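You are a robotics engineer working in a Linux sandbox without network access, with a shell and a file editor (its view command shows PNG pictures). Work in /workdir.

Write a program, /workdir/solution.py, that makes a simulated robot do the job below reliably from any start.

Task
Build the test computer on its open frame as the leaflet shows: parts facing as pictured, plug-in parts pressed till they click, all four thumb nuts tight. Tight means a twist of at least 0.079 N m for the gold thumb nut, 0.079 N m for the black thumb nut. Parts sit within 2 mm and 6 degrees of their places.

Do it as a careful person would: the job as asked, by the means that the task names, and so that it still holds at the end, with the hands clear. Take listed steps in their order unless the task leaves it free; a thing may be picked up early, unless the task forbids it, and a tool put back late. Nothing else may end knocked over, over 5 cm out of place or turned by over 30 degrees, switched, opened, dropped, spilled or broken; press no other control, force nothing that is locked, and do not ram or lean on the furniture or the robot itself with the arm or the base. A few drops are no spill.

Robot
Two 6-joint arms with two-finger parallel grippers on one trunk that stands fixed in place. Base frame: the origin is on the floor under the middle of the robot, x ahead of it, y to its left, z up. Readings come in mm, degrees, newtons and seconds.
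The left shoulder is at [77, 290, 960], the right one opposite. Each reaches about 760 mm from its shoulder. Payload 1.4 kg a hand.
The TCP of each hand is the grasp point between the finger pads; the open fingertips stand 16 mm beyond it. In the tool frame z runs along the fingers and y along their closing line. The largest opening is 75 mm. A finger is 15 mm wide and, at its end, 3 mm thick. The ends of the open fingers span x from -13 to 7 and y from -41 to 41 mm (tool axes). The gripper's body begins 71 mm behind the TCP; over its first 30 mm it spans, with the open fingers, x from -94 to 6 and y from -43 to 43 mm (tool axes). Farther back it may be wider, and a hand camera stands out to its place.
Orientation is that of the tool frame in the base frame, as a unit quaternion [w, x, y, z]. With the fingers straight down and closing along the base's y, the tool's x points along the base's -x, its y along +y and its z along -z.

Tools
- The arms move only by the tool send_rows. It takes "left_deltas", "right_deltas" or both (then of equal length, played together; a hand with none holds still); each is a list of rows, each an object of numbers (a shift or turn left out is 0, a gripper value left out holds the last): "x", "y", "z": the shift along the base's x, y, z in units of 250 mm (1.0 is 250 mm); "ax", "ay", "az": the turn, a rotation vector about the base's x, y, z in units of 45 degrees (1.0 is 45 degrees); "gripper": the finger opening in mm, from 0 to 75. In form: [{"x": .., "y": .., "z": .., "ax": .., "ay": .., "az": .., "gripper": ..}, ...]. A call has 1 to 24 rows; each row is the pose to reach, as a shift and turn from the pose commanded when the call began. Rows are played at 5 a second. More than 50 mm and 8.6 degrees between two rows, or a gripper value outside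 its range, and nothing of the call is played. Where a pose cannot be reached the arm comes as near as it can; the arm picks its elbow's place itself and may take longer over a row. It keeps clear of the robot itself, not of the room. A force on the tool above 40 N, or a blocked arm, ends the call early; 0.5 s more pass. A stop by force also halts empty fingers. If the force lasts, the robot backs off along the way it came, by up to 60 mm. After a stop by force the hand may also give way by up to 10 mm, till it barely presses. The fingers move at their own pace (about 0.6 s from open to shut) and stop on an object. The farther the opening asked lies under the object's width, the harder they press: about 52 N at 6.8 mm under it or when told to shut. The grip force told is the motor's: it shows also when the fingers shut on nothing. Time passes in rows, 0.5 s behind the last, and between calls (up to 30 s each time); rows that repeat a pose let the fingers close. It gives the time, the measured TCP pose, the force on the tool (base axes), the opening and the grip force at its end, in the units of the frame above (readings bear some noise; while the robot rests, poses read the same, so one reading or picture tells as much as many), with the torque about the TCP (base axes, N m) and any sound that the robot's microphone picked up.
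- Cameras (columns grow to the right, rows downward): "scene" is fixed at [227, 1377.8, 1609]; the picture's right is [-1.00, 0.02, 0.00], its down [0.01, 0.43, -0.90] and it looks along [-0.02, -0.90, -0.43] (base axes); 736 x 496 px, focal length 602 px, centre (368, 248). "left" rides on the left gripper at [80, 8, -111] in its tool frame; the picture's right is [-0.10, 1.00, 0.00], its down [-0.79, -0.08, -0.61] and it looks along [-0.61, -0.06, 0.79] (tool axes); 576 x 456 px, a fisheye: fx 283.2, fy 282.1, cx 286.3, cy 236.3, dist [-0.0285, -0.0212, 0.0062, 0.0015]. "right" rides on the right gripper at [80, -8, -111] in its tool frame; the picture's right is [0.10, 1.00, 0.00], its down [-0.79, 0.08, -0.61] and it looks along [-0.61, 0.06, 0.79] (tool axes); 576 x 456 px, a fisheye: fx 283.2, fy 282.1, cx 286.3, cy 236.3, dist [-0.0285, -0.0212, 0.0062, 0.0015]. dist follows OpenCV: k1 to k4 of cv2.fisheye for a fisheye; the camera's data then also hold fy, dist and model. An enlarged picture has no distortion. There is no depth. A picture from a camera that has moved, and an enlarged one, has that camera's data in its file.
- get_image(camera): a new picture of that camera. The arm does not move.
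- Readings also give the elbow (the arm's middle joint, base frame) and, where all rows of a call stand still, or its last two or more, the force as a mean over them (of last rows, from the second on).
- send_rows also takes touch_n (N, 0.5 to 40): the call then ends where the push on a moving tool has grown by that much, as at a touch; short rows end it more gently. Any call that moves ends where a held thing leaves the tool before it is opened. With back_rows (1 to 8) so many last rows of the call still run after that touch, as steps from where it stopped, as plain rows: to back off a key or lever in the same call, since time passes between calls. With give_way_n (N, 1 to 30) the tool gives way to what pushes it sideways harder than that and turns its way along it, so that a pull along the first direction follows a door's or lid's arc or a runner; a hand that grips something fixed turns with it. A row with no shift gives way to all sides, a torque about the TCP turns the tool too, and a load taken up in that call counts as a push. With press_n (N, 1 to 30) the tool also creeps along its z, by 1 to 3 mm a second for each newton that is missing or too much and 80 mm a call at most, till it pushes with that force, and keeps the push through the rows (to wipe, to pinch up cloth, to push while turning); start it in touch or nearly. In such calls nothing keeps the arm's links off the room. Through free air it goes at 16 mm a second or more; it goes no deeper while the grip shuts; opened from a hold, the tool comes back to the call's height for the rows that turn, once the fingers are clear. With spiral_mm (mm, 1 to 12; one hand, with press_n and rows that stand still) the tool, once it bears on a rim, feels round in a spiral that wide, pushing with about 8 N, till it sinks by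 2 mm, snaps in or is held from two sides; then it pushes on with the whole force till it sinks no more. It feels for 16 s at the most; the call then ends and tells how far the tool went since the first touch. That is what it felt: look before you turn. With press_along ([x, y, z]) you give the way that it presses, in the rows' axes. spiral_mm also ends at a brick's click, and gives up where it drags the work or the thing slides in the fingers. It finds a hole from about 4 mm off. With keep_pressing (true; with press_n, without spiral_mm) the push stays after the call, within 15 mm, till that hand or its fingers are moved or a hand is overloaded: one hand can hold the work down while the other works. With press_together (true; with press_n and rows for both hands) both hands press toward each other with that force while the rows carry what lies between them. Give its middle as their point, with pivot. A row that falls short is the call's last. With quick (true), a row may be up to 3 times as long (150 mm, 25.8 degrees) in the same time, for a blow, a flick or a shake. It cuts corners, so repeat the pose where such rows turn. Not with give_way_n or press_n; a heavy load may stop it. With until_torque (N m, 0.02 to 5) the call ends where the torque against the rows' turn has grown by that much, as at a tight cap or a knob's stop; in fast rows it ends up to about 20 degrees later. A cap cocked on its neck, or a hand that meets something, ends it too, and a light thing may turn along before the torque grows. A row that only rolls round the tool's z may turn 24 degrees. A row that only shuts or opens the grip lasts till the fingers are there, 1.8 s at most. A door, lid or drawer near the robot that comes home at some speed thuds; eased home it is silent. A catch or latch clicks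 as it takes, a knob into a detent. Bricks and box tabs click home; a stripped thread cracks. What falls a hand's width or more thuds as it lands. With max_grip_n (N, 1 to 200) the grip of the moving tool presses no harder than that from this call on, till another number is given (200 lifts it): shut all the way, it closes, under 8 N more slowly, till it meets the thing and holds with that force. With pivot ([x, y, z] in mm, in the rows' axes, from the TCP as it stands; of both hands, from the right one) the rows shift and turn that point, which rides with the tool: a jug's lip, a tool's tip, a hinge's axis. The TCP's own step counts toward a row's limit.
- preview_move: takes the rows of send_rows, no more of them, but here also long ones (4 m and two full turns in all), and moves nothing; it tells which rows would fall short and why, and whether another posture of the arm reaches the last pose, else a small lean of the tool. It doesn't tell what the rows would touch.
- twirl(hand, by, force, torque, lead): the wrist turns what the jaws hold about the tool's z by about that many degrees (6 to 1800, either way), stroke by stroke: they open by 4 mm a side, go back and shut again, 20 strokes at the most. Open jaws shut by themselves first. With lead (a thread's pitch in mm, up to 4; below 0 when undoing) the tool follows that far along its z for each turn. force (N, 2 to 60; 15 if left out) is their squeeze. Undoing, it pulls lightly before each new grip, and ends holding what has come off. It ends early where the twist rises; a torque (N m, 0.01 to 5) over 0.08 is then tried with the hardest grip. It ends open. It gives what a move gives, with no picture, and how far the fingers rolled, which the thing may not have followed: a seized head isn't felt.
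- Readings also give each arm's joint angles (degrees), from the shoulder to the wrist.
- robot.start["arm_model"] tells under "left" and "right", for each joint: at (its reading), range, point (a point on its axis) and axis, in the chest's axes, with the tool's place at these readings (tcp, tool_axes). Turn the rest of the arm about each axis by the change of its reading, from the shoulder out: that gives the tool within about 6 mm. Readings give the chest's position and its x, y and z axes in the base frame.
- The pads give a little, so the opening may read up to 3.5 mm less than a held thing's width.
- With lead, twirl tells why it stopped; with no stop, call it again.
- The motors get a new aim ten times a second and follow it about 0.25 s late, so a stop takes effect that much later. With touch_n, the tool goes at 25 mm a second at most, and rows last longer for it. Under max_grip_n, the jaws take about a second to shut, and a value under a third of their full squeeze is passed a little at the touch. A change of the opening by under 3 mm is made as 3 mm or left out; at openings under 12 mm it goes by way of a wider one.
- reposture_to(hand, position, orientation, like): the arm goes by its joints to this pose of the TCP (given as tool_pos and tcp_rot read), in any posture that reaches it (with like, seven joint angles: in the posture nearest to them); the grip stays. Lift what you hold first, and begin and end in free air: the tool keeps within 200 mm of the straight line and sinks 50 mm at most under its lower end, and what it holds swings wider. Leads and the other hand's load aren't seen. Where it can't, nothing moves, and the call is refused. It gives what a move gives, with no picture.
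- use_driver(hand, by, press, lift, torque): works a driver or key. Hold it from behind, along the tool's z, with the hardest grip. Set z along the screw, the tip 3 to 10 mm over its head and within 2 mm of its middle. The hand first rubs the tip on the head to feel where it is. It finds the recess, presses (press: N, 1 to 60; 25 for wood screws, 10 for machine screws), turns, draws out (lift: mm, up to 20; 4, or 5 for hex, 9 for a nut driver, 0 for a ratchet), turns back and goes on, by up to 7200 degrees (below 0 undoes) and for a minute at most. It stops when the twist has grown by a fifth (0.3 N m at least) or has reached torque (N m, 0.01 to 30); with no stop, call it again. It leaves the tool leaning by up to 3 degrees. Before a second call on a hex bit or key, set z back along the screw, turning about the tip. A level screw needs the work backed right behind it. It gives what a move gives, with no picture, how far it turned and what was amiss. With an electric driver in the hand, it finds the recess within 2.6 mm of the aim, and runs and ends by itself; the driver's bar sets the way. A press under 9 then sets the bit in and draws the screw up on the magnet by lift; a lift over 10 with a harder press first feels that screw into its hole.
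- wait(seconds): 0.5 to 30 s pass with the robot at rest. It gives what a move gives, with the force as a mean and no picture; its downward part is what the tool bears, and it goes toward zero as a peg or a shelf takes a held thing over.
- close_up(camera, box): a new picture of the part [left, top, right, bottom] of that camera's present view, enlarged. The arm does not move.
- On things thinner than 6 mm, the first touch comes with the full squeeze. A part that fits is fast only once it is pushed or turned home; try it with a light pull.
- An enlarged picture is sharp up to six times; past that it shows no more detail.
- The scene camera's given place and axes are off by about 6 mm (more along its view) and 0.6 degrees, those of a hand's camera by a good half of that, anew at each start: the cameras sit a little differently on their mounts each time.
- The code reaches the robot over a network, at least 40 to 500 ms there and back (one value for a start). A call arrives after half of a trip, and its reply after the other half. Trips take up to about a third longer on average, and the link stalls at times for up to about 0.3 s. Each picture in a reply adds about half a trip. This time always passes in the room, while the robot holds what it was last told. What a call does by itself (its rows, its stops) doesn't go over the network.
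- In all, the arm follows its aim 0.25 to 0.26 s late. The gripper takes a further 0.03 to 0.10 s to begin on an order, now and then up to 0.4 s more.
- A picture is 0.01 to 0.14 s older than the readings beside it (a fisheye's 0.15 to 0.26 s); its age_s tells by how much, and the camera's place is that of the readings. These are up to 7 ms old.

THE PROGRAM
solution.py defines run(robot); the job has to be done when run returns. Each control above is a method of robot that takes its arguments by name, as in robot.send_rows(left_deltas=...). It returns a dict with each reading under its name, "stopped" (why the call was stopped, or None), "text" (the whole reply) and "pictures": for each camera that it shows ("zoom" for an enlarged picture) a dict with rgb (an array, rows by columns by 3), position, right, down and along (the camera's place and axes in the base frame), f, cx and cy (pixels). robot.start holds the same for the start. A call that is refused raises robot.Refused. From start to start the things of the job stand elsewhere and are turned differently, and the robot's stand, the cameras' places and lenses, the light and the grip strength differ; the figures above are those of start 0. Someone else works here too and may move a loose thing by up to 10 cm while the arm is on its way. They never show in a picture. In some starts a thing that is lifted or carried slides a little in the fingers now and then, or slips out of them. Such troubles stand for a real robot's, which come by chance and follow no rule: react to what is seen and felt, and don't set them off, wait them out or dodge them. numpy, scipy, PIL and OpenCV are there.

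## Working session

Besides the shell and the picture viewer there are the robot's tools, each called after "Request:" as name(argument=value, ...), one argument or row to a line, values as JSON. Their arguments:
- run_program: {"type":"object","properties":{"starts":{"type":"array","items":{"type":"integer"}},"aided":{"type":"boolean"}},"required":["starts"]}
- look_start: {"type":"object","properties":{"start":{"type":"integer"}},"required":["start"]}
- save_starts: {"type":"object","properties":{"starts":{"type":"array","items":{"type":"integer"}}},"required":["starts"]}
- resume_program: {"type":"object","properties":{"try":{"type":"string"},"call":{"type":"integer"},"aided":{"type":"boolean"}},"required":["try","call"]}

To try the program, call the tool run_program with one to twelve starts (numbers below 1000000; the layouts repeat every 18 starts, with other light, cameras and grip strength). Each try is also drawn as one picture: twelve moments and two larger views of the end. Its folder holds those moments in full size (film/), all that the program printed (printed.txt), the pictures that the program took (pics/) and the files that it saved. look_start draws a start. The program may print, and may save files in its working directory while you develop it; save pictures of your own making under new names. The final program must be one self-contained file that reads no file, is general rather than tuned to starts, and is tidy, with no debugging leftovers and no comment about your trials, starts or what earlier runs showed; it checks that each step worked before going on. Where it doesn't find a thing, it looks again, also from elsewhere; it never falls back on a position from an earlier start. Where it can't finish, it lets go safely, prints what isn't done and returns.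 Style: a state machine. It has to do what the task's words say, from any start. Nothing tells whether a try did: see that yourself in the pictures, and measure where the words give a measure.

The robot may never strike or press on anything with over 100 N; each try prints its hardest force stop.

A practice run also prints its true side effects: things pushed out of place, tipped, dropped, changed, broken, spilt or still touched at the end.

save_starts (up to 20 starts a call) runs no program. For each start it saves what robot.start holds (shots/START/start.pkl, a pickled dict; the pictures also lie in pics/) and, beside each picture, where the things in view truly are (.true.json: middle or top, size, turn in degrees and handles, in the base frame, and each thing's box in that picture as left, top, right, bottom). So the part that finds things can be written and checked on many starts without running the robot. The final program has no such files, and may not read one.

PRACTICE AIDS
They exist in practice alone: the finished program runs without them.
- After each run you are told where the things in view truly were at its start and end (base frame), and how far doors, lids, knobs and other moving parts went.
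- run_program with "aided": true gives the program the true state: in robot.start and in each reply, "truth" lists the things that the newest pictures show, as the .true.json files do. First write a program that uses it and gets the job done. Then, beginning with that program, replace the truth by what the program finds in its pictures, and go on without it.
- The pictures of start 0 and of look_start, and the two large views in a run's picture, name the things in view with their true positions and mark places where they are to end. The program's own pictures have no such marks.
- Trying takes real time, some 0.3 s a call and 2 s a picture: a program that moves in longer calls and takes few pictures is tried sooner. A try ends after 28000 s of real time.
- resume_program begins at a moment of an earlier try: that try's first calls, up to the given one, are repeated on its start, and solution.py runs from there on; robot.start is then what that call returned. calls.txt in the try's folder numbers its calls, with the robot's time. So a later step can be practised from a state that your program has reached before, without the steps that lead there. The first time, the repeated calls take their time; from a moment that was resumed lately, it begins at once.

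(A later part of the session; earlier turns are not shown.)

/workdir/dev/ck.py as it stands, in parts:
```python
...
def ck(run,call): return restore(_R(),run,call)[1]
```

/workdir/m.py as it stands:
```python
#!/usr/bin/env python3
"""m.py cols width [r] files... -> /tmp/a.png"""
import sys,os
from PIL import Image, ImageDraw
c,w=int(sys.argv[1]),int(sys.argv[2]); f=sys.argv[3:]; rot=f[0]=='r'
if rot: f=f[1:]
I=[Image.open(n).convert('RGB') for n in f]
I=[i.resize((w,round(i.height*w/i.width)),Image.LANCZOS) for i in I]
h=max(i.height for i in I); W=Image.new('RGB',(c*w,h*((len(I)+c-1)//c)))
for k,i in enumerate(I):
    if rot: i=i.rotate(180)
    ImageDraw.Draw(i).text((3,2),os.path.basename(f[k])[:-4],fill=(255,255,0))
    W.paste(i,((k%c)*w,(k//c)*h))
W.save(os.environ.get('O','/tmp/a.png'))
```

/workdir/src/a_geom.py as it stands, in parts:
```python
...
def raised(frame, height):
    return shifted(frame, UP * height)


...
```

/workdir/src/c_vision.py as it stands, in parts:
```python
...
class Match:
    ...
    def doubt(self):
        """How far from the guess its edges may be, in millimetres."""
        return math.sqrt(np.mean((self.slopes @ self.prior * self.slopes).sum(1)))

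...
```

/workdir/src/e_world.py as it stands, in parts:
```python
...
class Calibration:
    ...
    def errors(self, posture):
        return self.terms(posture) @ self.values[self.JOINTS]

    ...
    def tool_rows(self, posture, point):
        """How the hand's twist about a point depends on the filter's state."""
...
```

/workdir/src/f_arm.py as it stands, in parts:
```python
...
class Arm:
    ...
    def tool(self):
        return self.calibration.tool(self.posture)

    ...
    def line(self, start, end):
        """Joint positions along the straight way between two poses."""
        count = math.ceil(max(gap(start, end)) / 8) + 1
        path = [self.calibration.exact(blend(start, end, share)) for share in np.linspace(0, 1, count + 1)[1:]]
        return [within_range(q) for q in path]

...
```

```bash
cd /workdir; awk '/choose cooler/{f=1} f' runs/047_start18/printed.txt | cut -c1-170 | head -60; grep -E "^Trouble|GIVING|^choose|^coax|^inspect|Not |heard|^pull|^drawn" runs/047_start18/printed.txt | cut -c1-200 | head -40
```

```text
choose cooler pick left 35.05 50.4 [ 0.66 -0.64 -0.4 ] [ 667.64 -103.27  804.51]
== checkpoint 205 pick cooler t=350 real=422
074 meas cooler        BAD q0.41 s0.31 c0.53 n332 su0.9 tw[ 0.7  0.6  1.8  0.2 -0.2 -0.1] @[ 668.2 -102.7  806.2]
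== checkpoint 209 search cooler t=364 real=433
075 iden cooler        ok  q0.70 s0.67 c0.72 n423 su4.7 tw[  4.  -15.2   0.7   0.3  -0.1 -37.1] @[ 669.  -101.2  806.3]
choose cooler pick left 34.66 50.4 [ 0.67 -0.62 -0.41] [ 668.85 -101.01  806.07]
== checkpoint 214 pick cooler t=375 real=450
076 meas cooler        BAD q0.40 s0.31 c0.52 n349 su0.8 tw[-1.4 -1.9 -1.2 -0.3  0.2 -0.7] @[ 667.7 -102.2  805. ]
== checkpoint 218 search cooler t=393 real=463
077 iden cooler        BAD q0.48 s0.46 c0.49 n365 su0.6 tw[ 2.2 -1.8  0.7 -0.1 -0.3 -2.6] @[ 669.2 -101.9  806.1]
== checkpoint 222 search cooler t=402 real=476
078 iden cooler        ok  q0.53 s0.46 c0.61 n381 su1.3 tw[ 2.2 -8.5 -2.1 -0.   0.1 -7.7] @[ 667.2 -101.5  803.6]
choose cooler pick left 34.83 50.4 [ 0.66 -0.63 -0.41] [ 667.58 -101.57  804.32]
== checkpoint 227 pick cooler t=413 real=491
079 meas cooler        BAD q0.40 s0.31 c0.51 n337 su0.3 tw[-0.1 -1.   0.4 -0.1  0.  -0.1] @[ 667.5 -102.5  804.8]
== checkpoint 230 search cooler t=424 real=499
== checkpoint 233 search cooler t=432 real=506
080 meas black nut     ok  q0.58 s0.75 c0.44 n218 su0.5 tw[ 0.2  0.1 -1.5  0.1  0.2 -0.4] @[632.4 153.8 738.5]
081 iden cooler        ok  q0.58 s0.52 c0.64 n379 su1.4 tw[ 7.9 -6.5 -1.2 -0.   0.5 10.8] @[ 667.9 -102.2  804.8]
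choose cooler pick left 35.29 50.4 [ 0.65 -0.64 -0.41] [ 667.89 -102.23  804.95]
== checkpoint 239 pick cooler t=440 real=523
082 meas cooler        ok  q0.47 s0.43 c0.51 n319 su0.6 tw[-0.3 -0.2  0.3 -0.1 -0.3  0.1] @[ 667.4 -102.5  805. ]
083 meas cooler        ok  q0.48 s0.40 c0.58 n307 su3.1 tw[ 2.8 -1.3  0.4 -0.  -0.2  0.1] @[ 670.2 -103.7  805.2]
close_on miss [-0.13 -2.27 -2.38]
close_on miss [-0.05 -2.17 -0.89]
close_on miss [ 0.28  1.6  -0.05]
gripped 36.6 37.0
choose cooler hand_over right 25.3 51.8 [ 0.13  0.86 -0.49] [436.61  65.43 948.58]
== checkpoint 249 hand_over cooler t=469 real=551
084 meas cooler        ok  q0.61 s0.56 c0.66 n245 su1.5 tw[-0.6 -1.1  0.7 -0.2  0.  -0.7] @[438.4  63.3 949.4]
085 meas cooler        ok  q0.73 s0.78 c0.68 n443 su1.7 tw[-2.6  2.6  5.5 -0.1 -0.5  0.6] @[435.4  65.8 954.6]
086 meas cooler        ok  q0.71 s0.72 c0.69 n423 su1.4 tw[-0.2  0.6 -0.8 -0.   0.1 -0.1] @[438.2  64.7 949.7]
close_on miss [-0.59  0.75 -0.13]
gripped 35.8 35.8
choose cooler deliver right 11.0 49.2 [-0.01  0.5  -0.87] [461.64 146.31 769.76]
== checkpoint 262 deliver cooler t=503 real=593
087 meas frame         BAD q0.24 s0.21 c0.27 n247 su2.7 tw[ 6.4  3.2  1.9  0.6 -0.9  0.4] @[452.5 141.4 741.9]
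088 meas cooler        ok  q0.54 s0.59 c0.49 n353 su1.0 tw[ 0.3 -0.2 -0.6  0.1 -0.  -0.4] @[462.8 144.3 794.3]
Trouble in 'deliver': the computer is not where it was
== checkpoint 264 recover cooler t=512 real=606
   #267 send_rows [] stopped in row 11 (right hand): the arm was blocked; the commanded pose is now the measured one []
Trouble in 'recover': the right arm was stopped: stopped in row 11 (right hand): the arm was blocked; the commanded pose is now the measured one
== checkpoint 268 recover cooler t=520 real=614
   #271 send_rows [] stopped in row 13 (right hand): the arm was blocked; the commanded pose is now the measured one []
Trouble in 'recover': the right arm was stopped: stopped in row 13 (right hand): the arm was blocked; the commanded pose is now the measured one
== checkpoint 272 recover cooler t=526 real=622
   #275 send_rows [] stopped in row 10 (right hand): the arm was blocked; the commanded pose is now the measured one []
Trouble in 'recover': the right arm was stopped: stopped in row 10 (right hand): the arm was blocked; the commanded pose is now the measured one
== checkpoint 276 recover cooler t=532 real=634
   #279 send_rows [] stopped in row 12 (right hand): the arm was blocked; the commanded pose is now the measured one []
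Trouble in 'recover': the right arm was stopped: stopped in row 12 (right hand): the arm was blocked; the commanded pose is now the measured one
== checkpoint 280 recover cooler t=538 real=645
   #282 send_rows [] stopped in row 11 (right hand): the arm was blocked; the commanded pose is now the measured one []
Trouble in 'recover': the right arm was stopped: stopped in row 11 (right hand): the arm was blocked; the commanded pose is now the measured one
== checkpoint 283 recover cooler t=542 real=655
   #285 send_rows [] stopped in row 10 (right hand): the arm was blocked; the commanded pose is now the measured one []
Trouble in 'recover': the right arm was stopped: stopped in row 10 (right hand): the arm was blocked; the commanded pose is now the measured one
== checkpoint 286 recover cooler t=547 real=663
   #288 send_rows [] stopped in row 8 (right hand): the arm was blocked; the commanded pose is now the measured one []
Trouble in 'recover': the right arm was stopped: stopped in row 8 (right hand): the arm was blocked; the commanded pose is now the measured one
choose gold nut pick left 1.93 26.9 [ 0. -0. -1.] [348.97 238.66 740.03]
choose gold nut deliver left 0.42 26.9 [ 0. -0. -1.] [440.   450.   744.02]
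choose heat sink pick right 3.2 33.4 [ 0.46  0.18 -0.87] [352.07 112.12 739.99]
choose heat sink deliver right 1.05 33.4 [ 0.5  -0.   -0.87] [ 460. -140.  744.]
choose button pick right 9.2 29.4 [ 0.01  0.26 -0.97] [343.65  34.   747.96]
choose button deliver right 7.75 29.4 [ 0.18  0.18 -0.97] [532.54 -57.46 752.  ]
pull (72.820403997767, 3.156968882971278) left [-62.79 -16.82   0.  ] [-78.  -58.   29.1]
drawn [-62.79 -16.82   0.  ] [-66.4  -18.36   1.04] (68.71283273213606, 1.323110881380053) [ 9.4  1.6 -6.8] 8.2
choose mainboard pick left 5.44 40.7 [ 0.    0.26 -0.97] [550.94 407.27 761.56]
choose mainboard deliver left 2.32 36.7 [-0.01  0.26 -0.96] [445.2  157.44 762.19]
inspect [0.56 0.57] -0.5 0.8
choose processor pick left 5.97 53.4 [ 0.  0. -1.] [396.42 466.77 755.98]
choose processor deliver left 2.83 49.4 [-0. -0. -1.] [461.48 146.91 765.95]
inspect [-0.21 -0.18] -0.44 -0.13
choose contact frame pick left 5.66 31.4 [-0.34  0.   -0.94] [420.91 375.3  753.87]
choose contact frame deliver left 1.73 27.4 [-0. -0. -1.] [461.76 146.25 768.05]
inspect [ 0.47 -0.23] 0.39 0.68
choose cooler pick left 35.05 50.4 [ 0.66 -0.64 -0.4 ] [ 667.64 -103.27  804.51]
choose cooler pick left 34.66 50.4 [ 0.67 -0.62 -0.41] [ 668.85 -101.01  806.07]
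choose cooler pick left 34.83 50.4 [ 0.66 -0.63 -0.41] [ 667.58 -101.57  804.32]
choose cooler pick left 35.29 50.4 [ 0.65 -0.64 -0.41] [ 667.89 -102.23  804.95]
choose cooler hand_over right 25.3 51.8 [ 0.13  0.86 -0.49] [436.61  65.43 948.58]
choose cooler deliver right 11.0 49.2 [-0.01  0.5  -0.87] [461.64 146.31 769.76]
Trouble in 'deliver': the computer is not where it was
Trouble in 'recover': the right arm was stopped: stopped in row 11 (right hand): the arm was blocked; the commanded pose is now the measured one
Trouble in 'recover': the right arm was stopped: stopped in row 13 (right hand): the arm was blocked; the commanded pose is now the measured one
Trouble in 'recover': the right arm was stopped: stopped in row 10 (right hand): the arm was blocked; the commanded pose is now the measured one
Trouble in 'recover': the right arm was stopped: stopped in row 12 (right hand): the arm was blocked; the commanded pose is now the measured one
Trouble in 'recover': the right arm was stopped: stopped in row 11 (right hand): the arm was blocked; the commanded pose is now the measured one
Trouble in 'recover': the right arm was stopped: stopped in row 10 (right hand): the arm was blocked; the commanded pose is now the measured one
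Trouble in 'recover': the right arm was stopped: stopped in row 8 (right hand): the arm was blocked; the commanded pose is now the measured one
Not done: the cooler
Not done: the fan
Not done: the button
Not done: the drive
Not done: the card
```

View /workdir/runs/047_start18/film.png

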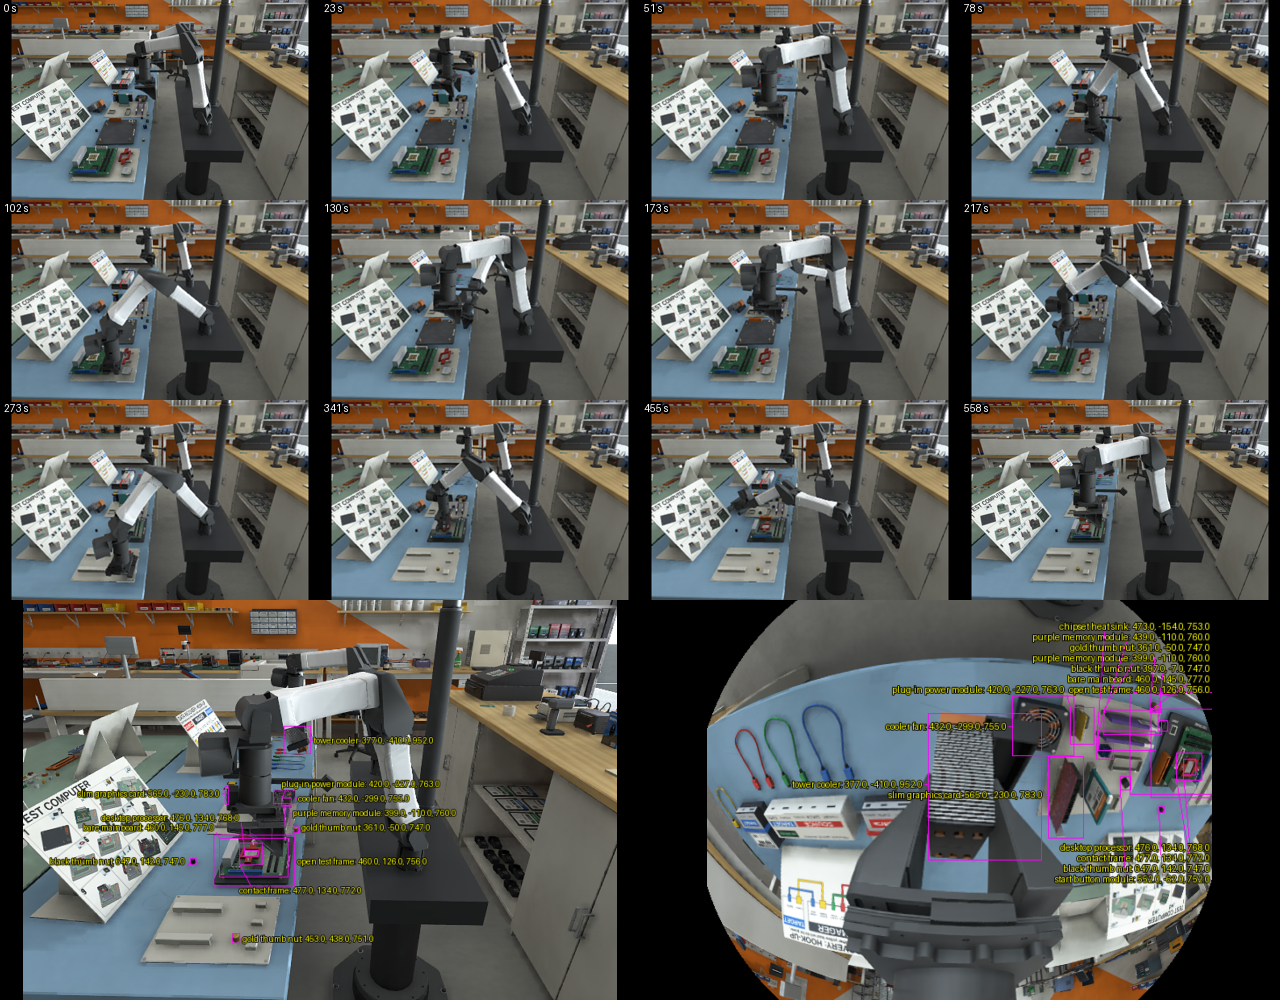

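```bash
cd /workdir; R=runs/047_start18; ./m.py 3 420 $R/m074.jpg $R/m076.jpg $R/m082.jpg $R/m085.jpg $R/m087.jpg $R/m088.jpg; sed -n '262,270p' $R/calls.txt | cut -c1-250; cat $R/ck0264.txt | head -5;  cat $R/ck0268.txt | cut -c1-250; grep -E "^dragged|meas cooler|iden cooler" runs/047_start24/printed.txt | cut -c1-170 | head -60
```

```text
262 502.9 s send_rows
263 512.0 s send_rows
264 512.2 s close_up
265 515.2 s send_rows
266 516.2 s send_rows
267 518.9 s send_rows
268 519.8 s reposture_to
269 520.9 s send_rows
270 521.9 s send_rows
2.64 times; it has an f, cx and cy of its ownt: 519.8
left_tool_pos: [349.9, 430.1, 997.8]
left_tcp_rot: [0.064, -0.088, 0.994, 0.007]
left_ft_force: [-0.7, -0.6, 0.2]
left_moment: [0.04, 0.01, -0.01]
left_gripper_width: 55.6
left_gripper_force: 0.0
left_joint angles: [-23.2, 13.0, 0.0, 85.2, 74.6, 88.4, -13.0]
left_elbow: [133.0, 331.0, 1216.9]
right_tool_pos: [448.1, 87.6, 864.9]
right_tcp_rot: [0.144, -0.672, 0.697, 0.204]
right_ft_force: [2.8, 1.9, 1.9]
right_moment: [-0.01, -0.01, 0.02]
right_gripper_width: 35.8
right_gripper_force: 51.8
right_joint angles: [40.7, 65.7, 0.0, 30.4, 67.6, 65.8, -43.7]
right_elbow: [258.0, -130.1, 1069.1]
chest position: [-0.1, 0.1, 960.0]
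chest axes: [[1.0, 0.0, 0.0], [0.0, 1.0, 0.0], [0.0, 0.0, 1.0]]
stops so far: 1
026 meas cooler        BAD q0.19 s0.11 c0.33 n448 su0.5 tw[ 0.3  0.4  0.2 -0.2 -0.  -0.1] @[ 553.8 -181.1  744.2]
029 iden cooler        ok  q0.71 s0.69 c0.73 n366 su2.5 tw[ 5.2  3.7  5.3  4.1  9.3 -7.3] @[ 633.3 -204.6  803.7]
069 meas cooler        ok  q0.69 s0.71 c0.67 n379 su1.1 tw[ 0.2 -1.7 -1.1 -0.3 -0.1 -0. ] @[ 633.5 -206.1  802.7]
dragged [ 9.25 32.09  0.  ] [ -1.84  48.41 -16.77] [-0.8 -0.4  1.3]
070 meas cooler        ok  q0.71 s0.74 c0.68 n370 su6.4 tw[-10.7 -23.   -1.7  -7.8  -3.4  -5.7] @[ 626.6 -193.7  807.9]
071 meas cooler        ok  q0.72 s0.76 c0.69 n372 su1.6 tw[ 1.  -1.5 -1.5 -0.3 -0.  -0.2] @[ 628.2 -193.9  807.7]
dragged [ 9.89 26.56  0.  ] [11.46 26.52 -2.94] [-1.  -2.1  3.9]
072 meas cooler        ok  q0.71 s0.73 c0.68 n376 su2.9 tw[-10.5 -11.4  -2.9   1.1  -1.5   7.8] @[ 629.8 -174.2  806.3]
073 meas cooler        ok  q0.69 s0.71 c0.67 n387 su2.1 tw[ 0.8 -2.  -0.1  0.  -0.1 -0.1] @[ 631.9 -175.7  808.2]
dragged [ 13.98 100.77   0.  ] [-18.08 107.56 -39.98] [-1.4 -1.2 -0.7]
074 meas cooler        BAD q0.18 s0.18 c0.18 n341 su5.9 tw[23.3 -3.3  3.1 -0.6  0.3 49.2] @[679.  -43.2 811.4]
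076 iden cooler        ok  q0.62 s0.59 c0.65 n304 su2.4 tw[  8.    5.7  -6.5   1.6   2.5 -15.1] @[ 629.5 -176.5  797.1]
077 meas cooler        ok  q0.59 s0.52 c0.67 n342 su2.3 tw[ 5.2  1.1  3.4 -0.2 -0.7  0.5] @[ 634.8 -175.1  801.9]
dragged [ 9.   55.91  0.  ] [ 6.47 51.15 -1.96] [-1.5 -4.1  5.8]
078 meas cooler        ok  q0.67 s0.68 c0.65 n366 su3.8 tw[-10.2 -17.5   3.7  -1.6  -1.5  13.9] @[ 634.  -129.4  803.3]
079 meas cooler        ok  q0.69 s0.74 c0.65 n340 su1.4 tw[ 1.  -1.3  0.6  0.1 -0.2 -0.2] @[ 633.7 -130.7  801.2]
dragged [ 1.51 77.36  0.  ] [-18.54  82.05 -21.27] [-1.8 -1.   2.6]
080 meas cooler        BAD q0.46 s0.44 c0.47 n333 su5.8 tw[  9.2 -44.7  -1.8   1.2  -0.8   7.6] @[645.8 -92.7 798.9]
082 iden cooler        ok  q0.73 s0.76 c0.71 n274 su0.9 tw[-1.5 -0.3 -2.1 -0.1  0.5 -5.7] @[ 639.8 -104.1  803.3]
083 meas cooler        ok  q0.70 s0.69 c0.70 n353 su0.8 tw[ 0.2  1.8  0.7  0.3 -0.   0.8] @[ 640.3 -102.   804.3]
dragged [-58.9  -29.31   0.  ] [-106.88  -50.15  -45.91] [ 0.  -0.8  0. ]
084 meas cooler        BAD q0.28 s0.16 c0.49 n362 su5.0 tw[33.8 16.2  4.9  0.5 -1.   8.9] @[ 616.6 -111.9  809.1]
085 iden cooler        ok  q0.69 s0.68 c0.71 n382 su2.4 tw[-6.9 -0.2 -2.5 -0.2  1.1 18.8] @[ 637.  -104.8  802.7]
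086 meas cooler        ok  q0.71 s0.70 c0.73 n365 su1.7 tw[ 2.5  3.3  0.7  0.7 -0.6  0.9] @[ 639.6 -101.7  804.2]
dragged [-51.07 -28.38   0.  ] [-95.74 -47.66 -45.47] [0.7 0.7 0.3]
087 meas cooler        BAD q0.37 s0.25 c0.54 n358 su4.8 tw[35.8 14.   2.8  0.5  0.1  9.5] @[ 624.7 -113.6  805.9]
088 iden cooler        ok  q0.73 s0.69 c0.77 n345 su3.4 tw[19.  -0.6 -0.7  0.6  0.4 -3. ] @[ 635.9 -106.9  804.5]
089 meas cooler        ok  q0.70 s0.69 c0.70 n353 su0.6 tw[ 0.1  0.6 -0.2 -0.2  0.   0.3] @[ 636.2 -105.9  804.5]
dragged [-60.11 -27.09   0.  ] [-109.11  -42.97  -45.23] [ 1.3 -0.4  0.4]
090 meas cooler        BAD q0.36 s0.20 c0.63 n379 su5.7 tw[41.3 14.6  4.8  0.5  0.   8.2] @[ 619.5 -114.4  809.3]
093 iden cooler        ok  q0.65 s0.66 c0.65 n369 su3.4 tw[-4.5 -8.2 -3.5  0.7  0.8 29.2] @[ 633.2 -108.8  801.5]
094 meas cooler        ok  q0.70 s0.69 c0.72 n365 su1.4 tw[ 2.   1.9  1.7 -0.1 -0.5  0.7] @[ 635.4 -106.7  804.4]
dragged [-57.55 -25.06   0.  ] [-105.21  -46.58  -44.8 ] [ 1.6  0.5 -1.4]
095 meas cooler        BAD q0.42 s0.28 c0.61 n310 su6.0 tw[46.2 13.2  3.7  0.9 -1.2  7.8] @[ 623.7 -116.6  806.6]
096 iden cooler        ok  q0.70 s0.70 c0.69 n401 su1.7 tw[10.  -1.3 -0.7  0.1  0.4  2.4] @[ 633.4 -109.2  804.7]
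097 meas cooler        ok  q0.70 s0.69 c0.70 n365 su0.8 tw[-0.4 -1.2 -0.6  0.   0.   0.1] @[ 633.  -110.4  804.2]
dragged [-57.6  -24.57   0.  ] [-106.52  -42.53  -45.33] [ 1.   1.  -0.3]
098 meas cooler        BAD q0.43 s0.31 c0.61 n321 su5.9 tw[44.6 12.5  4.2  0.3  0.6  6. ] @[ 622.6 -117.6  808.5]
102 iden cooler        ok  q0.73 s0.72 c0.73 n356 su1.4 tw[ 7.3 -1.5 -1.8  0.3  0.5 -2.8] @[ 632.1 -110.6  803.5]
103 meas cooler        ok  q0.71 s0.70 c0.71 n353 su1.4 tw[-0.4 -2.3  0.5 -0.2  0.1 -0.1] @[ 631.8 -112.8  804.2]
dragged [-61.16 -23.1    0.  ] [-110.57  -40.49  -44.98] [ 2.3 -0.1 -0.3]
104 meas cooler        BAD q0.37 s0.22 c0.62 n377 su6.1 tw[46.5 14.4  3.6  0.1  0.6  6.7] @[ 619.8 -115.1  806.8]
105 iden cooler        ok  q0.66 s0.63 c0.69 n344 su0.8 tw[-1.4  1.5  1.1  0.1  0.9 -6.4] @[ 636.8 -110.8  806.2]
106 meas cooler        ok  q0.69 s0.69 c0.69 n365 su2.6 tw[-5.  -1.5 -2.4 -0.1 -0.1 -0.1] @[ 631.6 -112.3  803.7]
dragged [-65.3  -22.67   0.  ] [-111.96  -39.89  -45.09] [1.  0.3 0.2]
107 meas cooler        BAD q0.46 s0.33 c0.64 n320 su6.6 tw[52.4 12.3  1.8  0.7 -0.9  4.2] @[ 624.4 -118.9  808.2]
108 iden cooler        BAD q0.35 s0.32 c0.39 n404 su4.4 tw[  4.4  18.1  -1.8 -17.7  -4.7 -26.3] @[ 519.4 -222.1  742.8]
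110 iden cooler        ok  q0.68 s0.67 c0.69 n359 su0.8 tw[ 3.9 -0.4 -1.7  0.1  0.4 -5. ] @[ 630.1 -113.6  803.7]
111 meas cooler        ok  q0.73 s0.71 c0.75 n360 su0.6 tw[ 0.4  1.2 -0.6  0.2 -0.1  0.3] @[ 630.8 -112.5  803.5]
dragged [-64.16 -19.43   0.  ] [-112.3   -38.96  -43.49] [ 1.   0.5 -0.1]
112 meas cooler        BAD q0.35 s0.22 c0.57 n386 su6.2 tw[48.   8.4  4.  -1.  -0.2 12.3] @[ 616.9 -116.   808.5]
113 iden cooler        ok  q0.70 s0.71 c0.69 n405 su2.0 tw[13.2  1.7 -4.2  0.3  0.4  4.5] @[ 630.5 -113.8  805.1]
114 meas cooler        ok  q0.71 s0.71 c0.72 n366 su1.0 tw[-0.4 -0.7 -1.6 -0.   0.   0. ] @[ 630.6 -114.3  804.2]
dragged [-64.53 -18.95   0.  ] [-112.85  -38.92  -42.86] [ 2.3  0.1 -0.5]
115 meas cooler        BAD q0.37 s0.22 c0.62 n381 su6.4 tw[50.5  9.5  2.2 -0.7  0.6 10.9] @[ 619.9 -115.4  807.8]
116 iden cooler        ok  q0.68 s0.69 c0.68 n404 su2.4 tw[-4.2 -5.1 -1.4  0.1  0.7 21. ] @[ 630.2 -116.6  803.9]
117 meas cooler        ok  q0.71 s0.71 c0.71 n365 su0.9 tw[-0.4  1.9 -0.5  0.2 -0.2  0.5] @[ 629.8 -114.7  803.8]
dragged [-58.44 -10.5    0.  ] [-106.18  -28.94  -44.44] [ 0.8 -0.8 -0.2]
118 meas cooler        BAD q0.59 s0.52 c0.67 n313 su7.1 tw[57.1  8.4  0.6  0.3 -1.5  0.5] @[ 627.9 -118.8  805.7]
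119 iden cooler        BAD q0.32 s0.25 c0.40 n389 su5.4 tw[ 11.7  11.1  -4.7  -5.8  15.1 -46.2] @[ 510.1 -197.8  745.4]
```

View /tmp/a.png

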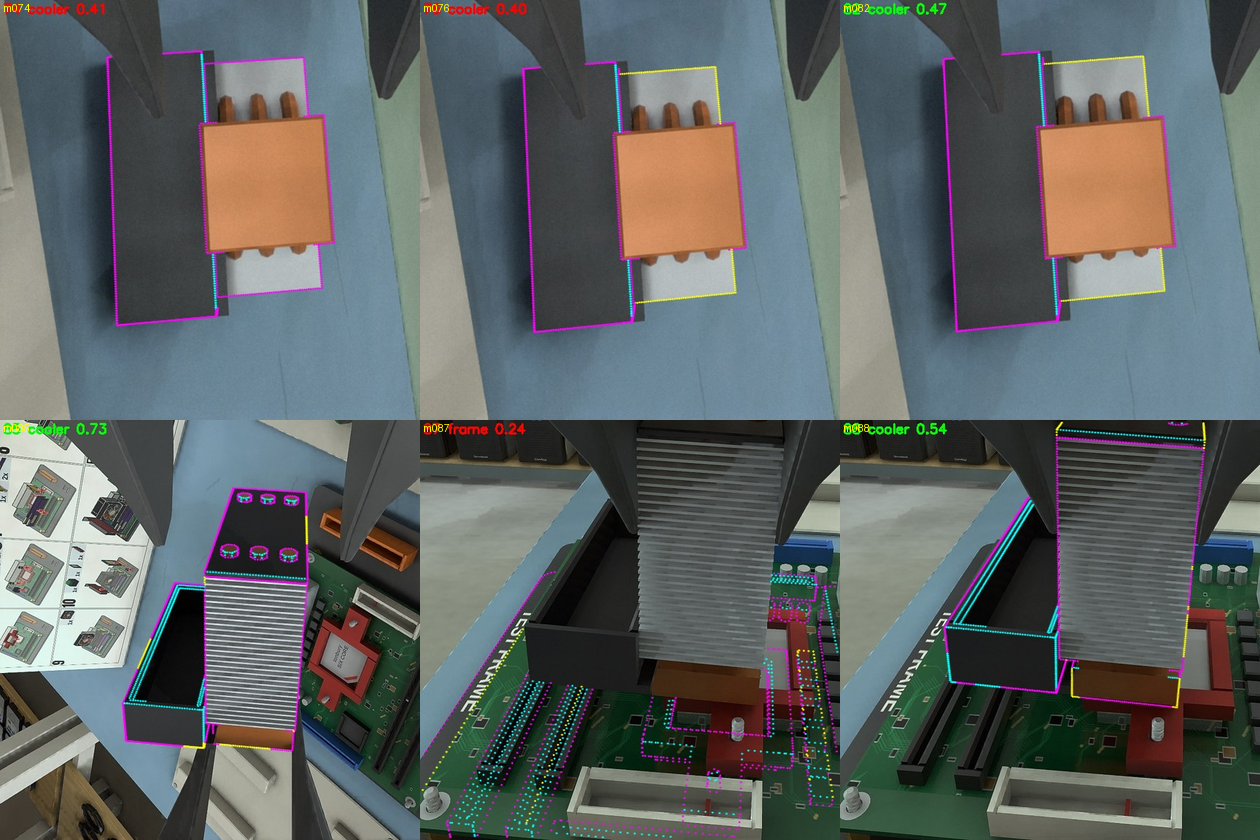

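```bash
cd /workdir; cat dev/ck.py lib.py; cat > /tmp/t1.py <<'EOF'
exec(open('/workdir/dev/ck.py').read())
for c in (262,264,268,272,276):
    job=ck('047_start18',c); job=job[1] if isinstance(job,tuple) else job
    A=job.arms[1]; print(c,'q',A.posture.q,'aim',A.aim,'goal',A.goal,'err',A.calibration.errors(A.posture),'\n   tool',A.tool[:3,3],A.tool[:3,2],'read',A.chain.tool(A.posture.q)[:3,3], 'force',A.force)
    if c==264:
        print(A.reply['text'])
        r=A.calibration.tool_rows(A.posture,A.tool[:3,3]); print('doubt',np.sqrt(np.diag(job.scene.belief.doubt(r))))
        print('values',A.calibration.values)
        print('line',np.array(A.line(A.tool,raised(A.tool,45))))
EOF
python3 /tmp/t1.py; cat src/c_vision.py | sed -n '230,490p'
```

```text
# offline checkpoint loading: exec(open('dev/ck.py').read()); job=ck('037',171)
import glob,sys,pickle
exec(''.join(open(f).read() for f in sorted(glob.glob('/workdir/src/*.py'))))
exec(open('/workdir/dev/trace.py').read()); exec(open('/workdir/dev/harness.py').read()); TR['dir']='/tmp'
class _R: start={}; Refused=type('Refused',(Exception,),{})
def ck(run,call): return restore(_R(),run,call)[1]
import glob,os
for f in sorted(glob.glob('/workdir/src/*.py'))+['/workdir/dev/tools.py','/workdir/dev/trace.py']: exec(compile(open(f).read(),f,'exec'))
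262 q [ 15.26  18.77 107.95  12.21  38.13  94.85] aim [ 15.23  18.48 107.59  10.62  36.36  95.34] goal [ 15.16  18.84 107.92  12.71  38.17  94.89] err [-0.77  0.63  0.13  4.62  0.07 -3.16] 
   tool [430.38 -25.43 994.05] [ 0.15  0.85 -0.5 ] read [ 436.6  -33.6 1006.8] force [0.2 0.  0.4]
264 q [ 41.04  62.21  31.49  60.88  66.71 -42.53] aim [ 41.43  62.93  28.45  60.96  66.44 -42.81] goal [ 41.29  63.55  29.58  61.72  67.06 -42.43] err [-0.86  0.84 -0.04  4.57 -0.1  -3.24] 
   tool [463.07 104.22 886.76] [-0.01  0.51 -0.86] read [468.45 106.55 897.81] force [-3.9 -3.8  0.5]
t: 512.0
left_tool_pos: [349.8, 430.3, 998.0]
left_tcp_rot: [0.065, -0.088, 0.994, 0.007]
left_ft_force: [-0.4, -0.3, -0.1]
left_moment: [-0.05, -0.01, -0.02]
left_gripper_width: 50.6
left_gripper_force: 0.0
left_joint angles: [-23.3, 12.8, 0.0, 85.3, 74.5, 88.4, -13.0]
left_elbow: [132.0, 331.1, 1216.8]
right_tool_pos: [468.7, 106.8, 897.8]
right_tcp_rot: [0.217, -0.67, 0.683, 0.195]
right_ft_force: [-3.9, -3.8, 0.5]
right_moment: [-0.08, -0.04, 0.0]
right_gripper_width: 35.8
right_gripper_force: 52.3
right_joint angles: [41.0, 62.8, 0.0, 30.4, 61.5, 66.6, -42.5]
right_elbow: [251.9, -133.1, 1081.0]
right joints allow a turn about the tool's z of: [10.0, -70.0]
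chest position: [-0.1, 0.1, 960.0]
chest axes: [[1.0, 0.0, 0.0], [0.0, 1.0, 0.0], [0.0, 0.0, 1.0]]
doubt [1.82 1.6  2.45 0.41 0.46 0.37]
values [ 2.71 13.63 -3.48  0.03 -0.71  0.36 -0.64  0.17 -0.24  4.42 -0.23 -3.23 -0.12  0.05  0.1  -0.03 -0.19  0.02  0.    0.36  0.3   0.89  0.65 -2.33 -0.12 -0.01  0.01 -0.   -0.   -0.01 -0.   -0.   -0.
 -0.    0.    0.   -0.06 -1.7   0.93 -0.1   0.04  0.14]
line [[ 40.92  63.17  28.12  63.29  66.7  -42.52]
 [ 40.91  64.77  23.47  66.35  66.7  -42.53]
 [ 40.91  68.82  18.    72.01  66.7  -42.53]
 [ 40.9   68.16  18.    72.93  66.7  -42.54]
 [ 40.89  67.5   18.    73.86  66.7  -42.54]
 [ 40.89  66.86  18.    74.79  66.69 -42.55]
 [ 40.88  66.22  18.    75.72  66.69 -42.56]]
268 q [ 40.73  65.75  30.27  67.66  65.78 -43.66] aim [ 40.67  64.52  30.5   66.55  65.64 -43.73] goal [ 40.67  64.52  30.5   66.55  65.64 -43.73] err [-0.62  0.84 -0.06  4.51 -0.09 -3.23] 
   tool [440.84  86.74 856.71] [-0.12  0.43 -0.9 ] read [448.1  87.6 864.9] force [2.8 1.9 1.9]
272 q [ 40.04  66.13  27.75  68.95  64.42 -44.52] aim [ 40.02  65.29  28.86  68.2   64.38 -44.51] goal [ 40.02  65.29  28.86  68.2   64.38 -44.51] err [-0.62  0.84 -0.07  4.51 -0.08 -3.23] 
   tool [445.44  86.96 865.63] [-0.12  0.45 -0.88] read [452.8  87.5 874.1] force [-0.3  0.4  2.2]
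276 q [ 39.01  66.98  29.08  70.21  62.1  -45.8 ] aim [ 39.01  64.82  30.55  68.85  61.8  -45.74] goal [ 39.01  64.82  30.55  68.85  61.8  -45.74] err [-0.61  0.84 -0.07  4.49 -0.07 -3.23] 
   tool [440.    77.87 853.42] [-0.18  0.45 -0.88] read [447.5  78.1 860.8] force [ 2.3  2.  -0.2]

# -------------------------------------------------------------- model fitting

def shaded(colour, normal):
    return colour * np.maximum(0.62 + 0.38 * normal[:, 2:], 0.45)


def points_along(ends, step):
    """Evenly spaced points on a set of edges, with the index of the edge for each."""
    lengths = np.linalg.norm(ends[:, 1] - ends[:, 0], axis=1)
    totals = np.cumsum(lengths)
    marks = np.arange(step / 2, lengths.sum(), step)
    edge = np.minimum(np.searchsorted(totals, marks), len(totals) - 1)
    share = 1 - (totals[edge] - marks) / lengths[edge]
    return ends[edge, 0] + (ends[edge, 1] - ends[edge, 0]) * share[:, None], edge


class Outline:
    """Points on those edges of a shape that a view should show, with the colours on either side."""

    def __init__(self, view, shape, frame, others=(), most=500):
        origin = view.eye[:3, 3]
        facing = shape.normals @ apply(inverse(frame), origin) > shape.offsets
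        front = facing[shape.faces]
        ends = shape.edges[np.where(shape.soft, front[:, 0] != front[:, 1], front.any(1))]
        step = np.linalg.norm(ends[:, 1] - ends[:, 0], axis=1).sum() / 1500 + 0.01
        points = apply(frame, points_along(ends, step)[0])
        points = points[view.shows(view.project(points))]
        self.grain = view.grain(np.median(points, axis=0)) if len(points) else 1e3
        local, edge = points_along(ends, max(3.0 * self.grain, step * len(points) / (3 * most)))
        keep = view.shows(view.project(apply(frame, local)))
        edge, local = edge[keep], local[keep]
        along = unit(ends[edge, 1] - ends[edge, 0])
        points = apply(frame, local)
        reach = np.linalg.norm(points - origin, axis=1)
        across = np.cross(unit(points - origin), along @ frame[:3, :3].T)
        usable = np.linalg.norm(across, axis=1) > 0.2
        across = unit(across)
        sides = np.vstack([points + across * k for k in (-0.03, 0.03, -1.5 * self.grain, 1.5 * self.grain)])
        depth, colour, normal, which = (a.reshape(4, len(points), *a.shape[1:]) for a in
                                        cast([(shape, frame), *others], origin, unit(sides - origin), 3.0))
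        usable &= (np.abs(depth[:2].min(0) - reach) < 0.6) & (which[:2] == 0).any(0)
        usable &= ~((which[2:] != 0) & (depth[2:] < reach - 3)).any(0)
        usable &= ~(np.isnan(colour[2:, :, 0]) & (which[2:] == 0)).any(0)
        same = (colour[2] == colour[3]).all(1)
        usable &= ~((colour[0] == colour[1]).all(1) & ((normal[0] * normal[1]).sum(1) > 0.85))
        usable &= ~(same & ((normal[2] * normal[3]).sum(1) > 0.85))
        self.points, self.along, self.across = local[usable], along[usable], across[usable] @ frame[:3, :3]
        self.before, self.after = shaded(colour[2], normal[2])[usable], shaded(colour[3], normal[3])[usable]
        change = np.nan_to_num(self.after - self.before)
        self.signed = (np.linalg.norm(change, axis=1) > 45) & ~same[usable]
        self.toward = unit(change)
        self.weight = np.where(self.signed, 1.0, np.where(same[usable], 0.35, 0.7))
        self.model_error = np.bincount(edge[usable])[edge[usable]] * (0.2 / self.grain) ** 2
        self.view, self.frame = view, frame

    def in_picture(self):
        """Pixel, direction along the edge and direction across it for each point."""
        points, axes = apply(self.frame, self.points), self.frame[:3, :3]
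        pixels = self.view.project(points)
        along = unit(self.view.project(points + 0.1 * self.along @ axes.T) - pixels)
        across = along[:, ::-1] * (1, -1)
        side = self.view.project(points + 0.1 * self.across @ axes.T) - pixels
        return pixels, along, across * np.sign((across * side).sum(1))[:, None]

    def slopes(self, middle):
        """Pixels that each point moves across its edge for a twist about a middle."""
        points = apply(self.frame, self.points)
        pixels, _, across = self.in_picture()
        slope = np.stack([((self.view.project(points + 0.1 * e) - pixels) * across).sum(1) * 10 for e in np.eye(3)], 1)
        return np.hstack([slope, np.radians(np.cross(points - middle, slope))])

    def strength(self, before, after):
        """How much colours on the two sides of each point look like its edge, from 0 to 1."""
        change = after - before
        size = np.linalg.norm(change, axis=-1)
        size = np.where(self.signed, np.maximum((change * self.toward).sum(-1), 0), size)
        return size / (size + 8.0 + 0.1 * (before + after).mean(-1))

    def profiles(self, offsets, sigma):
        """Edge evidence at the given pixel offsets across each point's edge."""
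        pixels, along, across = self.in_picture()
        image = self.view.blurred(sigma)
        pitch = offsets[1] - offsets[0]
        near, far = max(1, round(sigma / pitch)), max(2, round(2.2 * sigma / pitch))
        stretch = offsets[0] + pitch * np.arange(-far, len(offsets) + far)
        spots = pixels + stretch[:, None, None] * across
        line = sum(sample(image, spots + k * sigma * along) for k in (-1.5, 0, 1.5)) / 3
        count = len(offsets)
        score = self.strength(line[far - near:far - near + count], line[far + near:far + near + count])
        score = score ** 2 * (0.3 + 0.7 * np.sqrt(likeness(line[:count], self.before) *
                                                 likeness(line[2 * far:], self.after)))
        return (score * self.view.shows(spots[far:far + count])).T

    def rate(self, frames, blur):
        """Edge evidence for poses near the outline's own. blur: in millimetres."""
        if len(self.points) < 4:
            return np.zeros(len(frames))
        sigma = min(max(0.8, blur / self.grain), 10.0)
        image = self.view.blurred(sigma)
        across = self.in_picture()[2] * 1.3 * sigma
        pixels = self.view.project(placed(frames, self.points))
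        before, after = sample(image, pixels - across), sample(image, pixels + across)
        value = self.strength(before, after) * (0.15 + 0.85 * np.sqrt(
            likeness(before, self.before) * likeness(after, self.after)))
        return value * self.view.shows(pixels) @ self.weight / (self.weight.sum() + 3)


class Pattern:
    """Points on a shape and round it, with the colours that a view should show there."""

    def __init__(self, view, shape, frame, others=(), across=18):
        origin = view.eye[:3, 3]
        pixels = view.project(apply(frame, np.vstack([shape.corners, shape.edges.mean(1)])))
        margin = 0.1 * np.ptp(pixels, axis=0).max() + 1
        low, high = np.maximum(pixels.min(0) - margin, 0), np.minimum(pixels.max(0) + margin, view.size)
        step = math.sqrt(np.prod(np.maximum(high - low, 1))) / across
        grid = np.stack(np.meshgrid(*(np.arange(a, max(b, a + 1), step) for a, b in zip(low, high))), -1)
        rays = view.rays(grid.reshape(-1, 2))
        depth, colour, normal, which = cast([(shape, frame), *others], origin, rays, 3.0)
        own = which == 0
        near = cv2.dilate(own.reshape(grid.shape[:2]).astype(np.uint8), np.ones((5, 5))).ravel() > 0
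        distance = norm(apply(frame, shape.middle) - origin)
        keep = near & ~np.isnan(colour[:, 0]) & view.shows(grid.reshape(-1, 2))
        keep &= own | (depth > distance - shape.radius)
        depth = np.where(own, depth, np.minimum(depth, distance + shape.radius))
        self.points = apply(inverse(frame), origin + rays[keep] * depth[keep, None])
        self.colours, self.own = shaded(colour, normal)[keep], own[keep]
        _, kind, counts = np.unique(np.c_[colour, own][keep], axis=0, return_inverse=True, return_counts=True)
        self.weight = 1 / np.sqrt(counts[kind.ravel()] + 6.0)
        self.view = view

    def rate(self, frames):
        """Agreement of the colours for poses near the pattern's own, from 0 to 1."""
        if self.own.sum() < 4:
            return np.zeros(len(frames))
        pixels = self.view.project(placed(frames, self.points))
        value = likeness(sample(self.view.blurred(0.7), pixels), self.colours)
        value = np.where(self.view.shows(pixels), value, 0.3)
        inner, outer = self.weight * self.own, self.weight * ~self.own
        return value @ inner / inner.sum() * np.sqrt((value @ outer + 0.3) / (outer.sum() + 0.4))


def peaks(scores, offsets):
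    """Keeps only the local maxima of each profile, at their exact offsets."""
    left, centre, right = scores[:, :-2], scores[:, 1:-1], scores[:, 2:]
    top = (centre > left) & (centre >= right)
    exact = 0.5 * (left - right) / np.minimum(left - 2 * centre + right, -1e-9)
    return centre * top, offsets[1:-1] + np.clip(exact, -0.5, 0.5) * (offsets[1] - offsets[0])


class Match:
    """The pose of a shape in some views, found from a guess and its covariance (twists about the shape's middle)."""

    def __init__(self, views, shape, guess, covariance, others=(), most=400):
        self.views, self.shape, self.guess, self.others, self.most = views, shape, guess, others, most
        self.middle = apply(guess, shape.middle)
        self.prior = self.covariance = covariance
        self.twist, self.support, self.count, self.slopes = np.zeros(6), 0.0, 0, np.zeros((1, 6))

    @property
    def frame(self):
        return twisted(self.guess, self.middle, self.twist)

    @property
    def surprise(self):
        return math.sqrt(self.twist @ np.linalg.solve(self.prior, self.twist))

    @property
    def doubt(self):
        """How far from the guess its edges may be, in millimetres."""
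        return math.sqrt(np.mean((self.slopes @ self.prior * self.slopes).sum(1)))

    @property
    def moved(self):
        """How far from the guess its edges are, in millimetres."""
        return math.sqrt(np.mean((self.slopes @ self.twist) ** 2))

    def outlines(self, most):
        found = [Outline(view, self.shape, self.frame, self.others, most) for view in self.views]
        return [outline for outline in found if len(outline.points) >= 4]

    def colouring(self):
        """How well the colours agree at the fitted pose."""
        patterns = [Pattern(view, self.shape, self.frame, self.others) for view in self.views]
        seen = [pattern.own.sum() * 1.0 for pattern in patterns]
        return sum(p.rate(self.frame[None])[0] * n for p, n in zip(patterns, seen)) / (sum(seen) + 1)

    def solve(self):
        """Searches as widely as the covariance asks for, then draws the shape onto the edges."""
        outlines = self.outlines(120)
        if not outlines:
            return self
        self.slopes = np.vstack([outline.slopes(self.middle) * outline.grain for outline in outlines])
        if self.doubt < 0.8:
            return self.refine(3.0 * self.doubt)
        trials = []
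        for twist in self.search(outlines, self.slopes, self.doubt):
            trial = copy.copy(self)
            trial.twist = twist
            trials.append(trial.refine(max(1.8, 0.15 * self.doubt)))
        return max(trials, key=lambda trial: trial.support - 0.004 * trial.surprise ** 2)

    def search(self, outlines, slopes, doubt):
        """Promising twists, by drawing ever closer samples round the best ones."""
        random = np.random.default_rng(0)
        root = np.linalg.cholesky(self.prior)
        sizes, ways = np.linalg.eigh(root.T @ slopes.T @ slopes @ root / len(slopes))
        root, sizes = root @ ways, np.sqrt(np.maximum(sizes, 1e-6))
        across = int(np.clip(self.shape.radius / 8, 18, 50))
        patterns = [Pattern(outline.view, self.shape, self.guess, self.others, across) for outline in outlines]
        best, width = np.zeros((1, 6)), 1.3 * doubt
        finest = max(0.5, min(outline.grain for outline in outlines))
        while True:
            steps = random.normal(size=(400, 6)) * np.minimum(width / sizes, 1.3 / len(best) ** 0.3)
            draws = np.vstack([best, best[random.integers(len(best), size=400)] + steps * random.uniform(0.3, 1, (400, 1))])
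            frames = twisted(self.guess, self.middle, draws @ root.T)
            scores = sum(outline.rate(frames, 0.2 * width) for outline in outlines)
            scores += sum(pattern.rate(frames) for pattern in patterns) * min(width / finest / 3, 2.0)
            scores = scores / len(outlines) - 0.002 * (draws ** 2).sum(1)
            order = np.argsort(-scores)
            best = draws[spaced(draws * sizes, order, 0.35 * width, 8)]
            width *= 0.8 if doubt > 8 else 0.55
            if width < finest:
                close = order[scores[order] > 0.88 * scores.max()]
                return draws[spaced(draws * sizes, close if len(close) else order, 2 * finest, 2)] @ root.T

    def refine(self, reach):
        """Draws the shape onto the edges that lie within a reach in millimetres."""
        prior = np.linalg.inv(self.prior)
        while True:
            outlines = self.outlines(self.most)
            if not outlines:
                self.support, self.count, self.covariance = 0.0, 0, self.prior
                return self
            lines = []
            for outline in outlines:
                wide = max(reach / outline.grain, 3.0)
                offsets = np.linspace(-wide - 1, wide + 1, int(min(4 * wide, 40)) // 2 * 2 + 5)
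                scores = outline.profiles(offsets, max(0.8, min(wide / 6, 0.5 / outline.grain)))
                lines.append((outline.slopes(self.middle + self.twist[:3]), *peaks(scores, offsets), outline, wide))
            step = np.zeros(6)
            for narrow in (0.6, 0.6, 0.45, 0.45, 0.3, 0.3, 0.25):
                information, pull, found, total = prior.copy(), -prior @ self.twist, 0.0, 0.0
                for rows, scores, places, outline, wide in lines:
                    weight, width = outline.weight, max(narrow * wide, 0.9)
                    chance = scores * np.exp(-0.5 * ((places - (rows @ step)[:, None]) / width) ** 2)
                    mass = chance.sum(1)
                    target = (chance * places).sum(1) / (mass + 1e-12)
                    trust = weight * mass / (mass + 0.05)
                    scale = trust / (max(1.0, weight.sum() / 40.0) * (0.7 * width) ** 2 + outline.model_error)
                    information += (rows.T * scale) @ rows
                    pull += rows.T @ (scale * target)
                    found, total = found + trust.sum(), total + weight.sum()
                step = np.linalg.solve(information, pull)
            self.twist = self.twist + step
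            self.support, self.count, self.covariance = found / total, int(total), np.linalg.inv(information)
            finest = 3.0 * min(outline.grain for outline in outlines)
            if reach <= finest:
                return self
            reach = max(reach / 2.2, 0.9 * finest)
```

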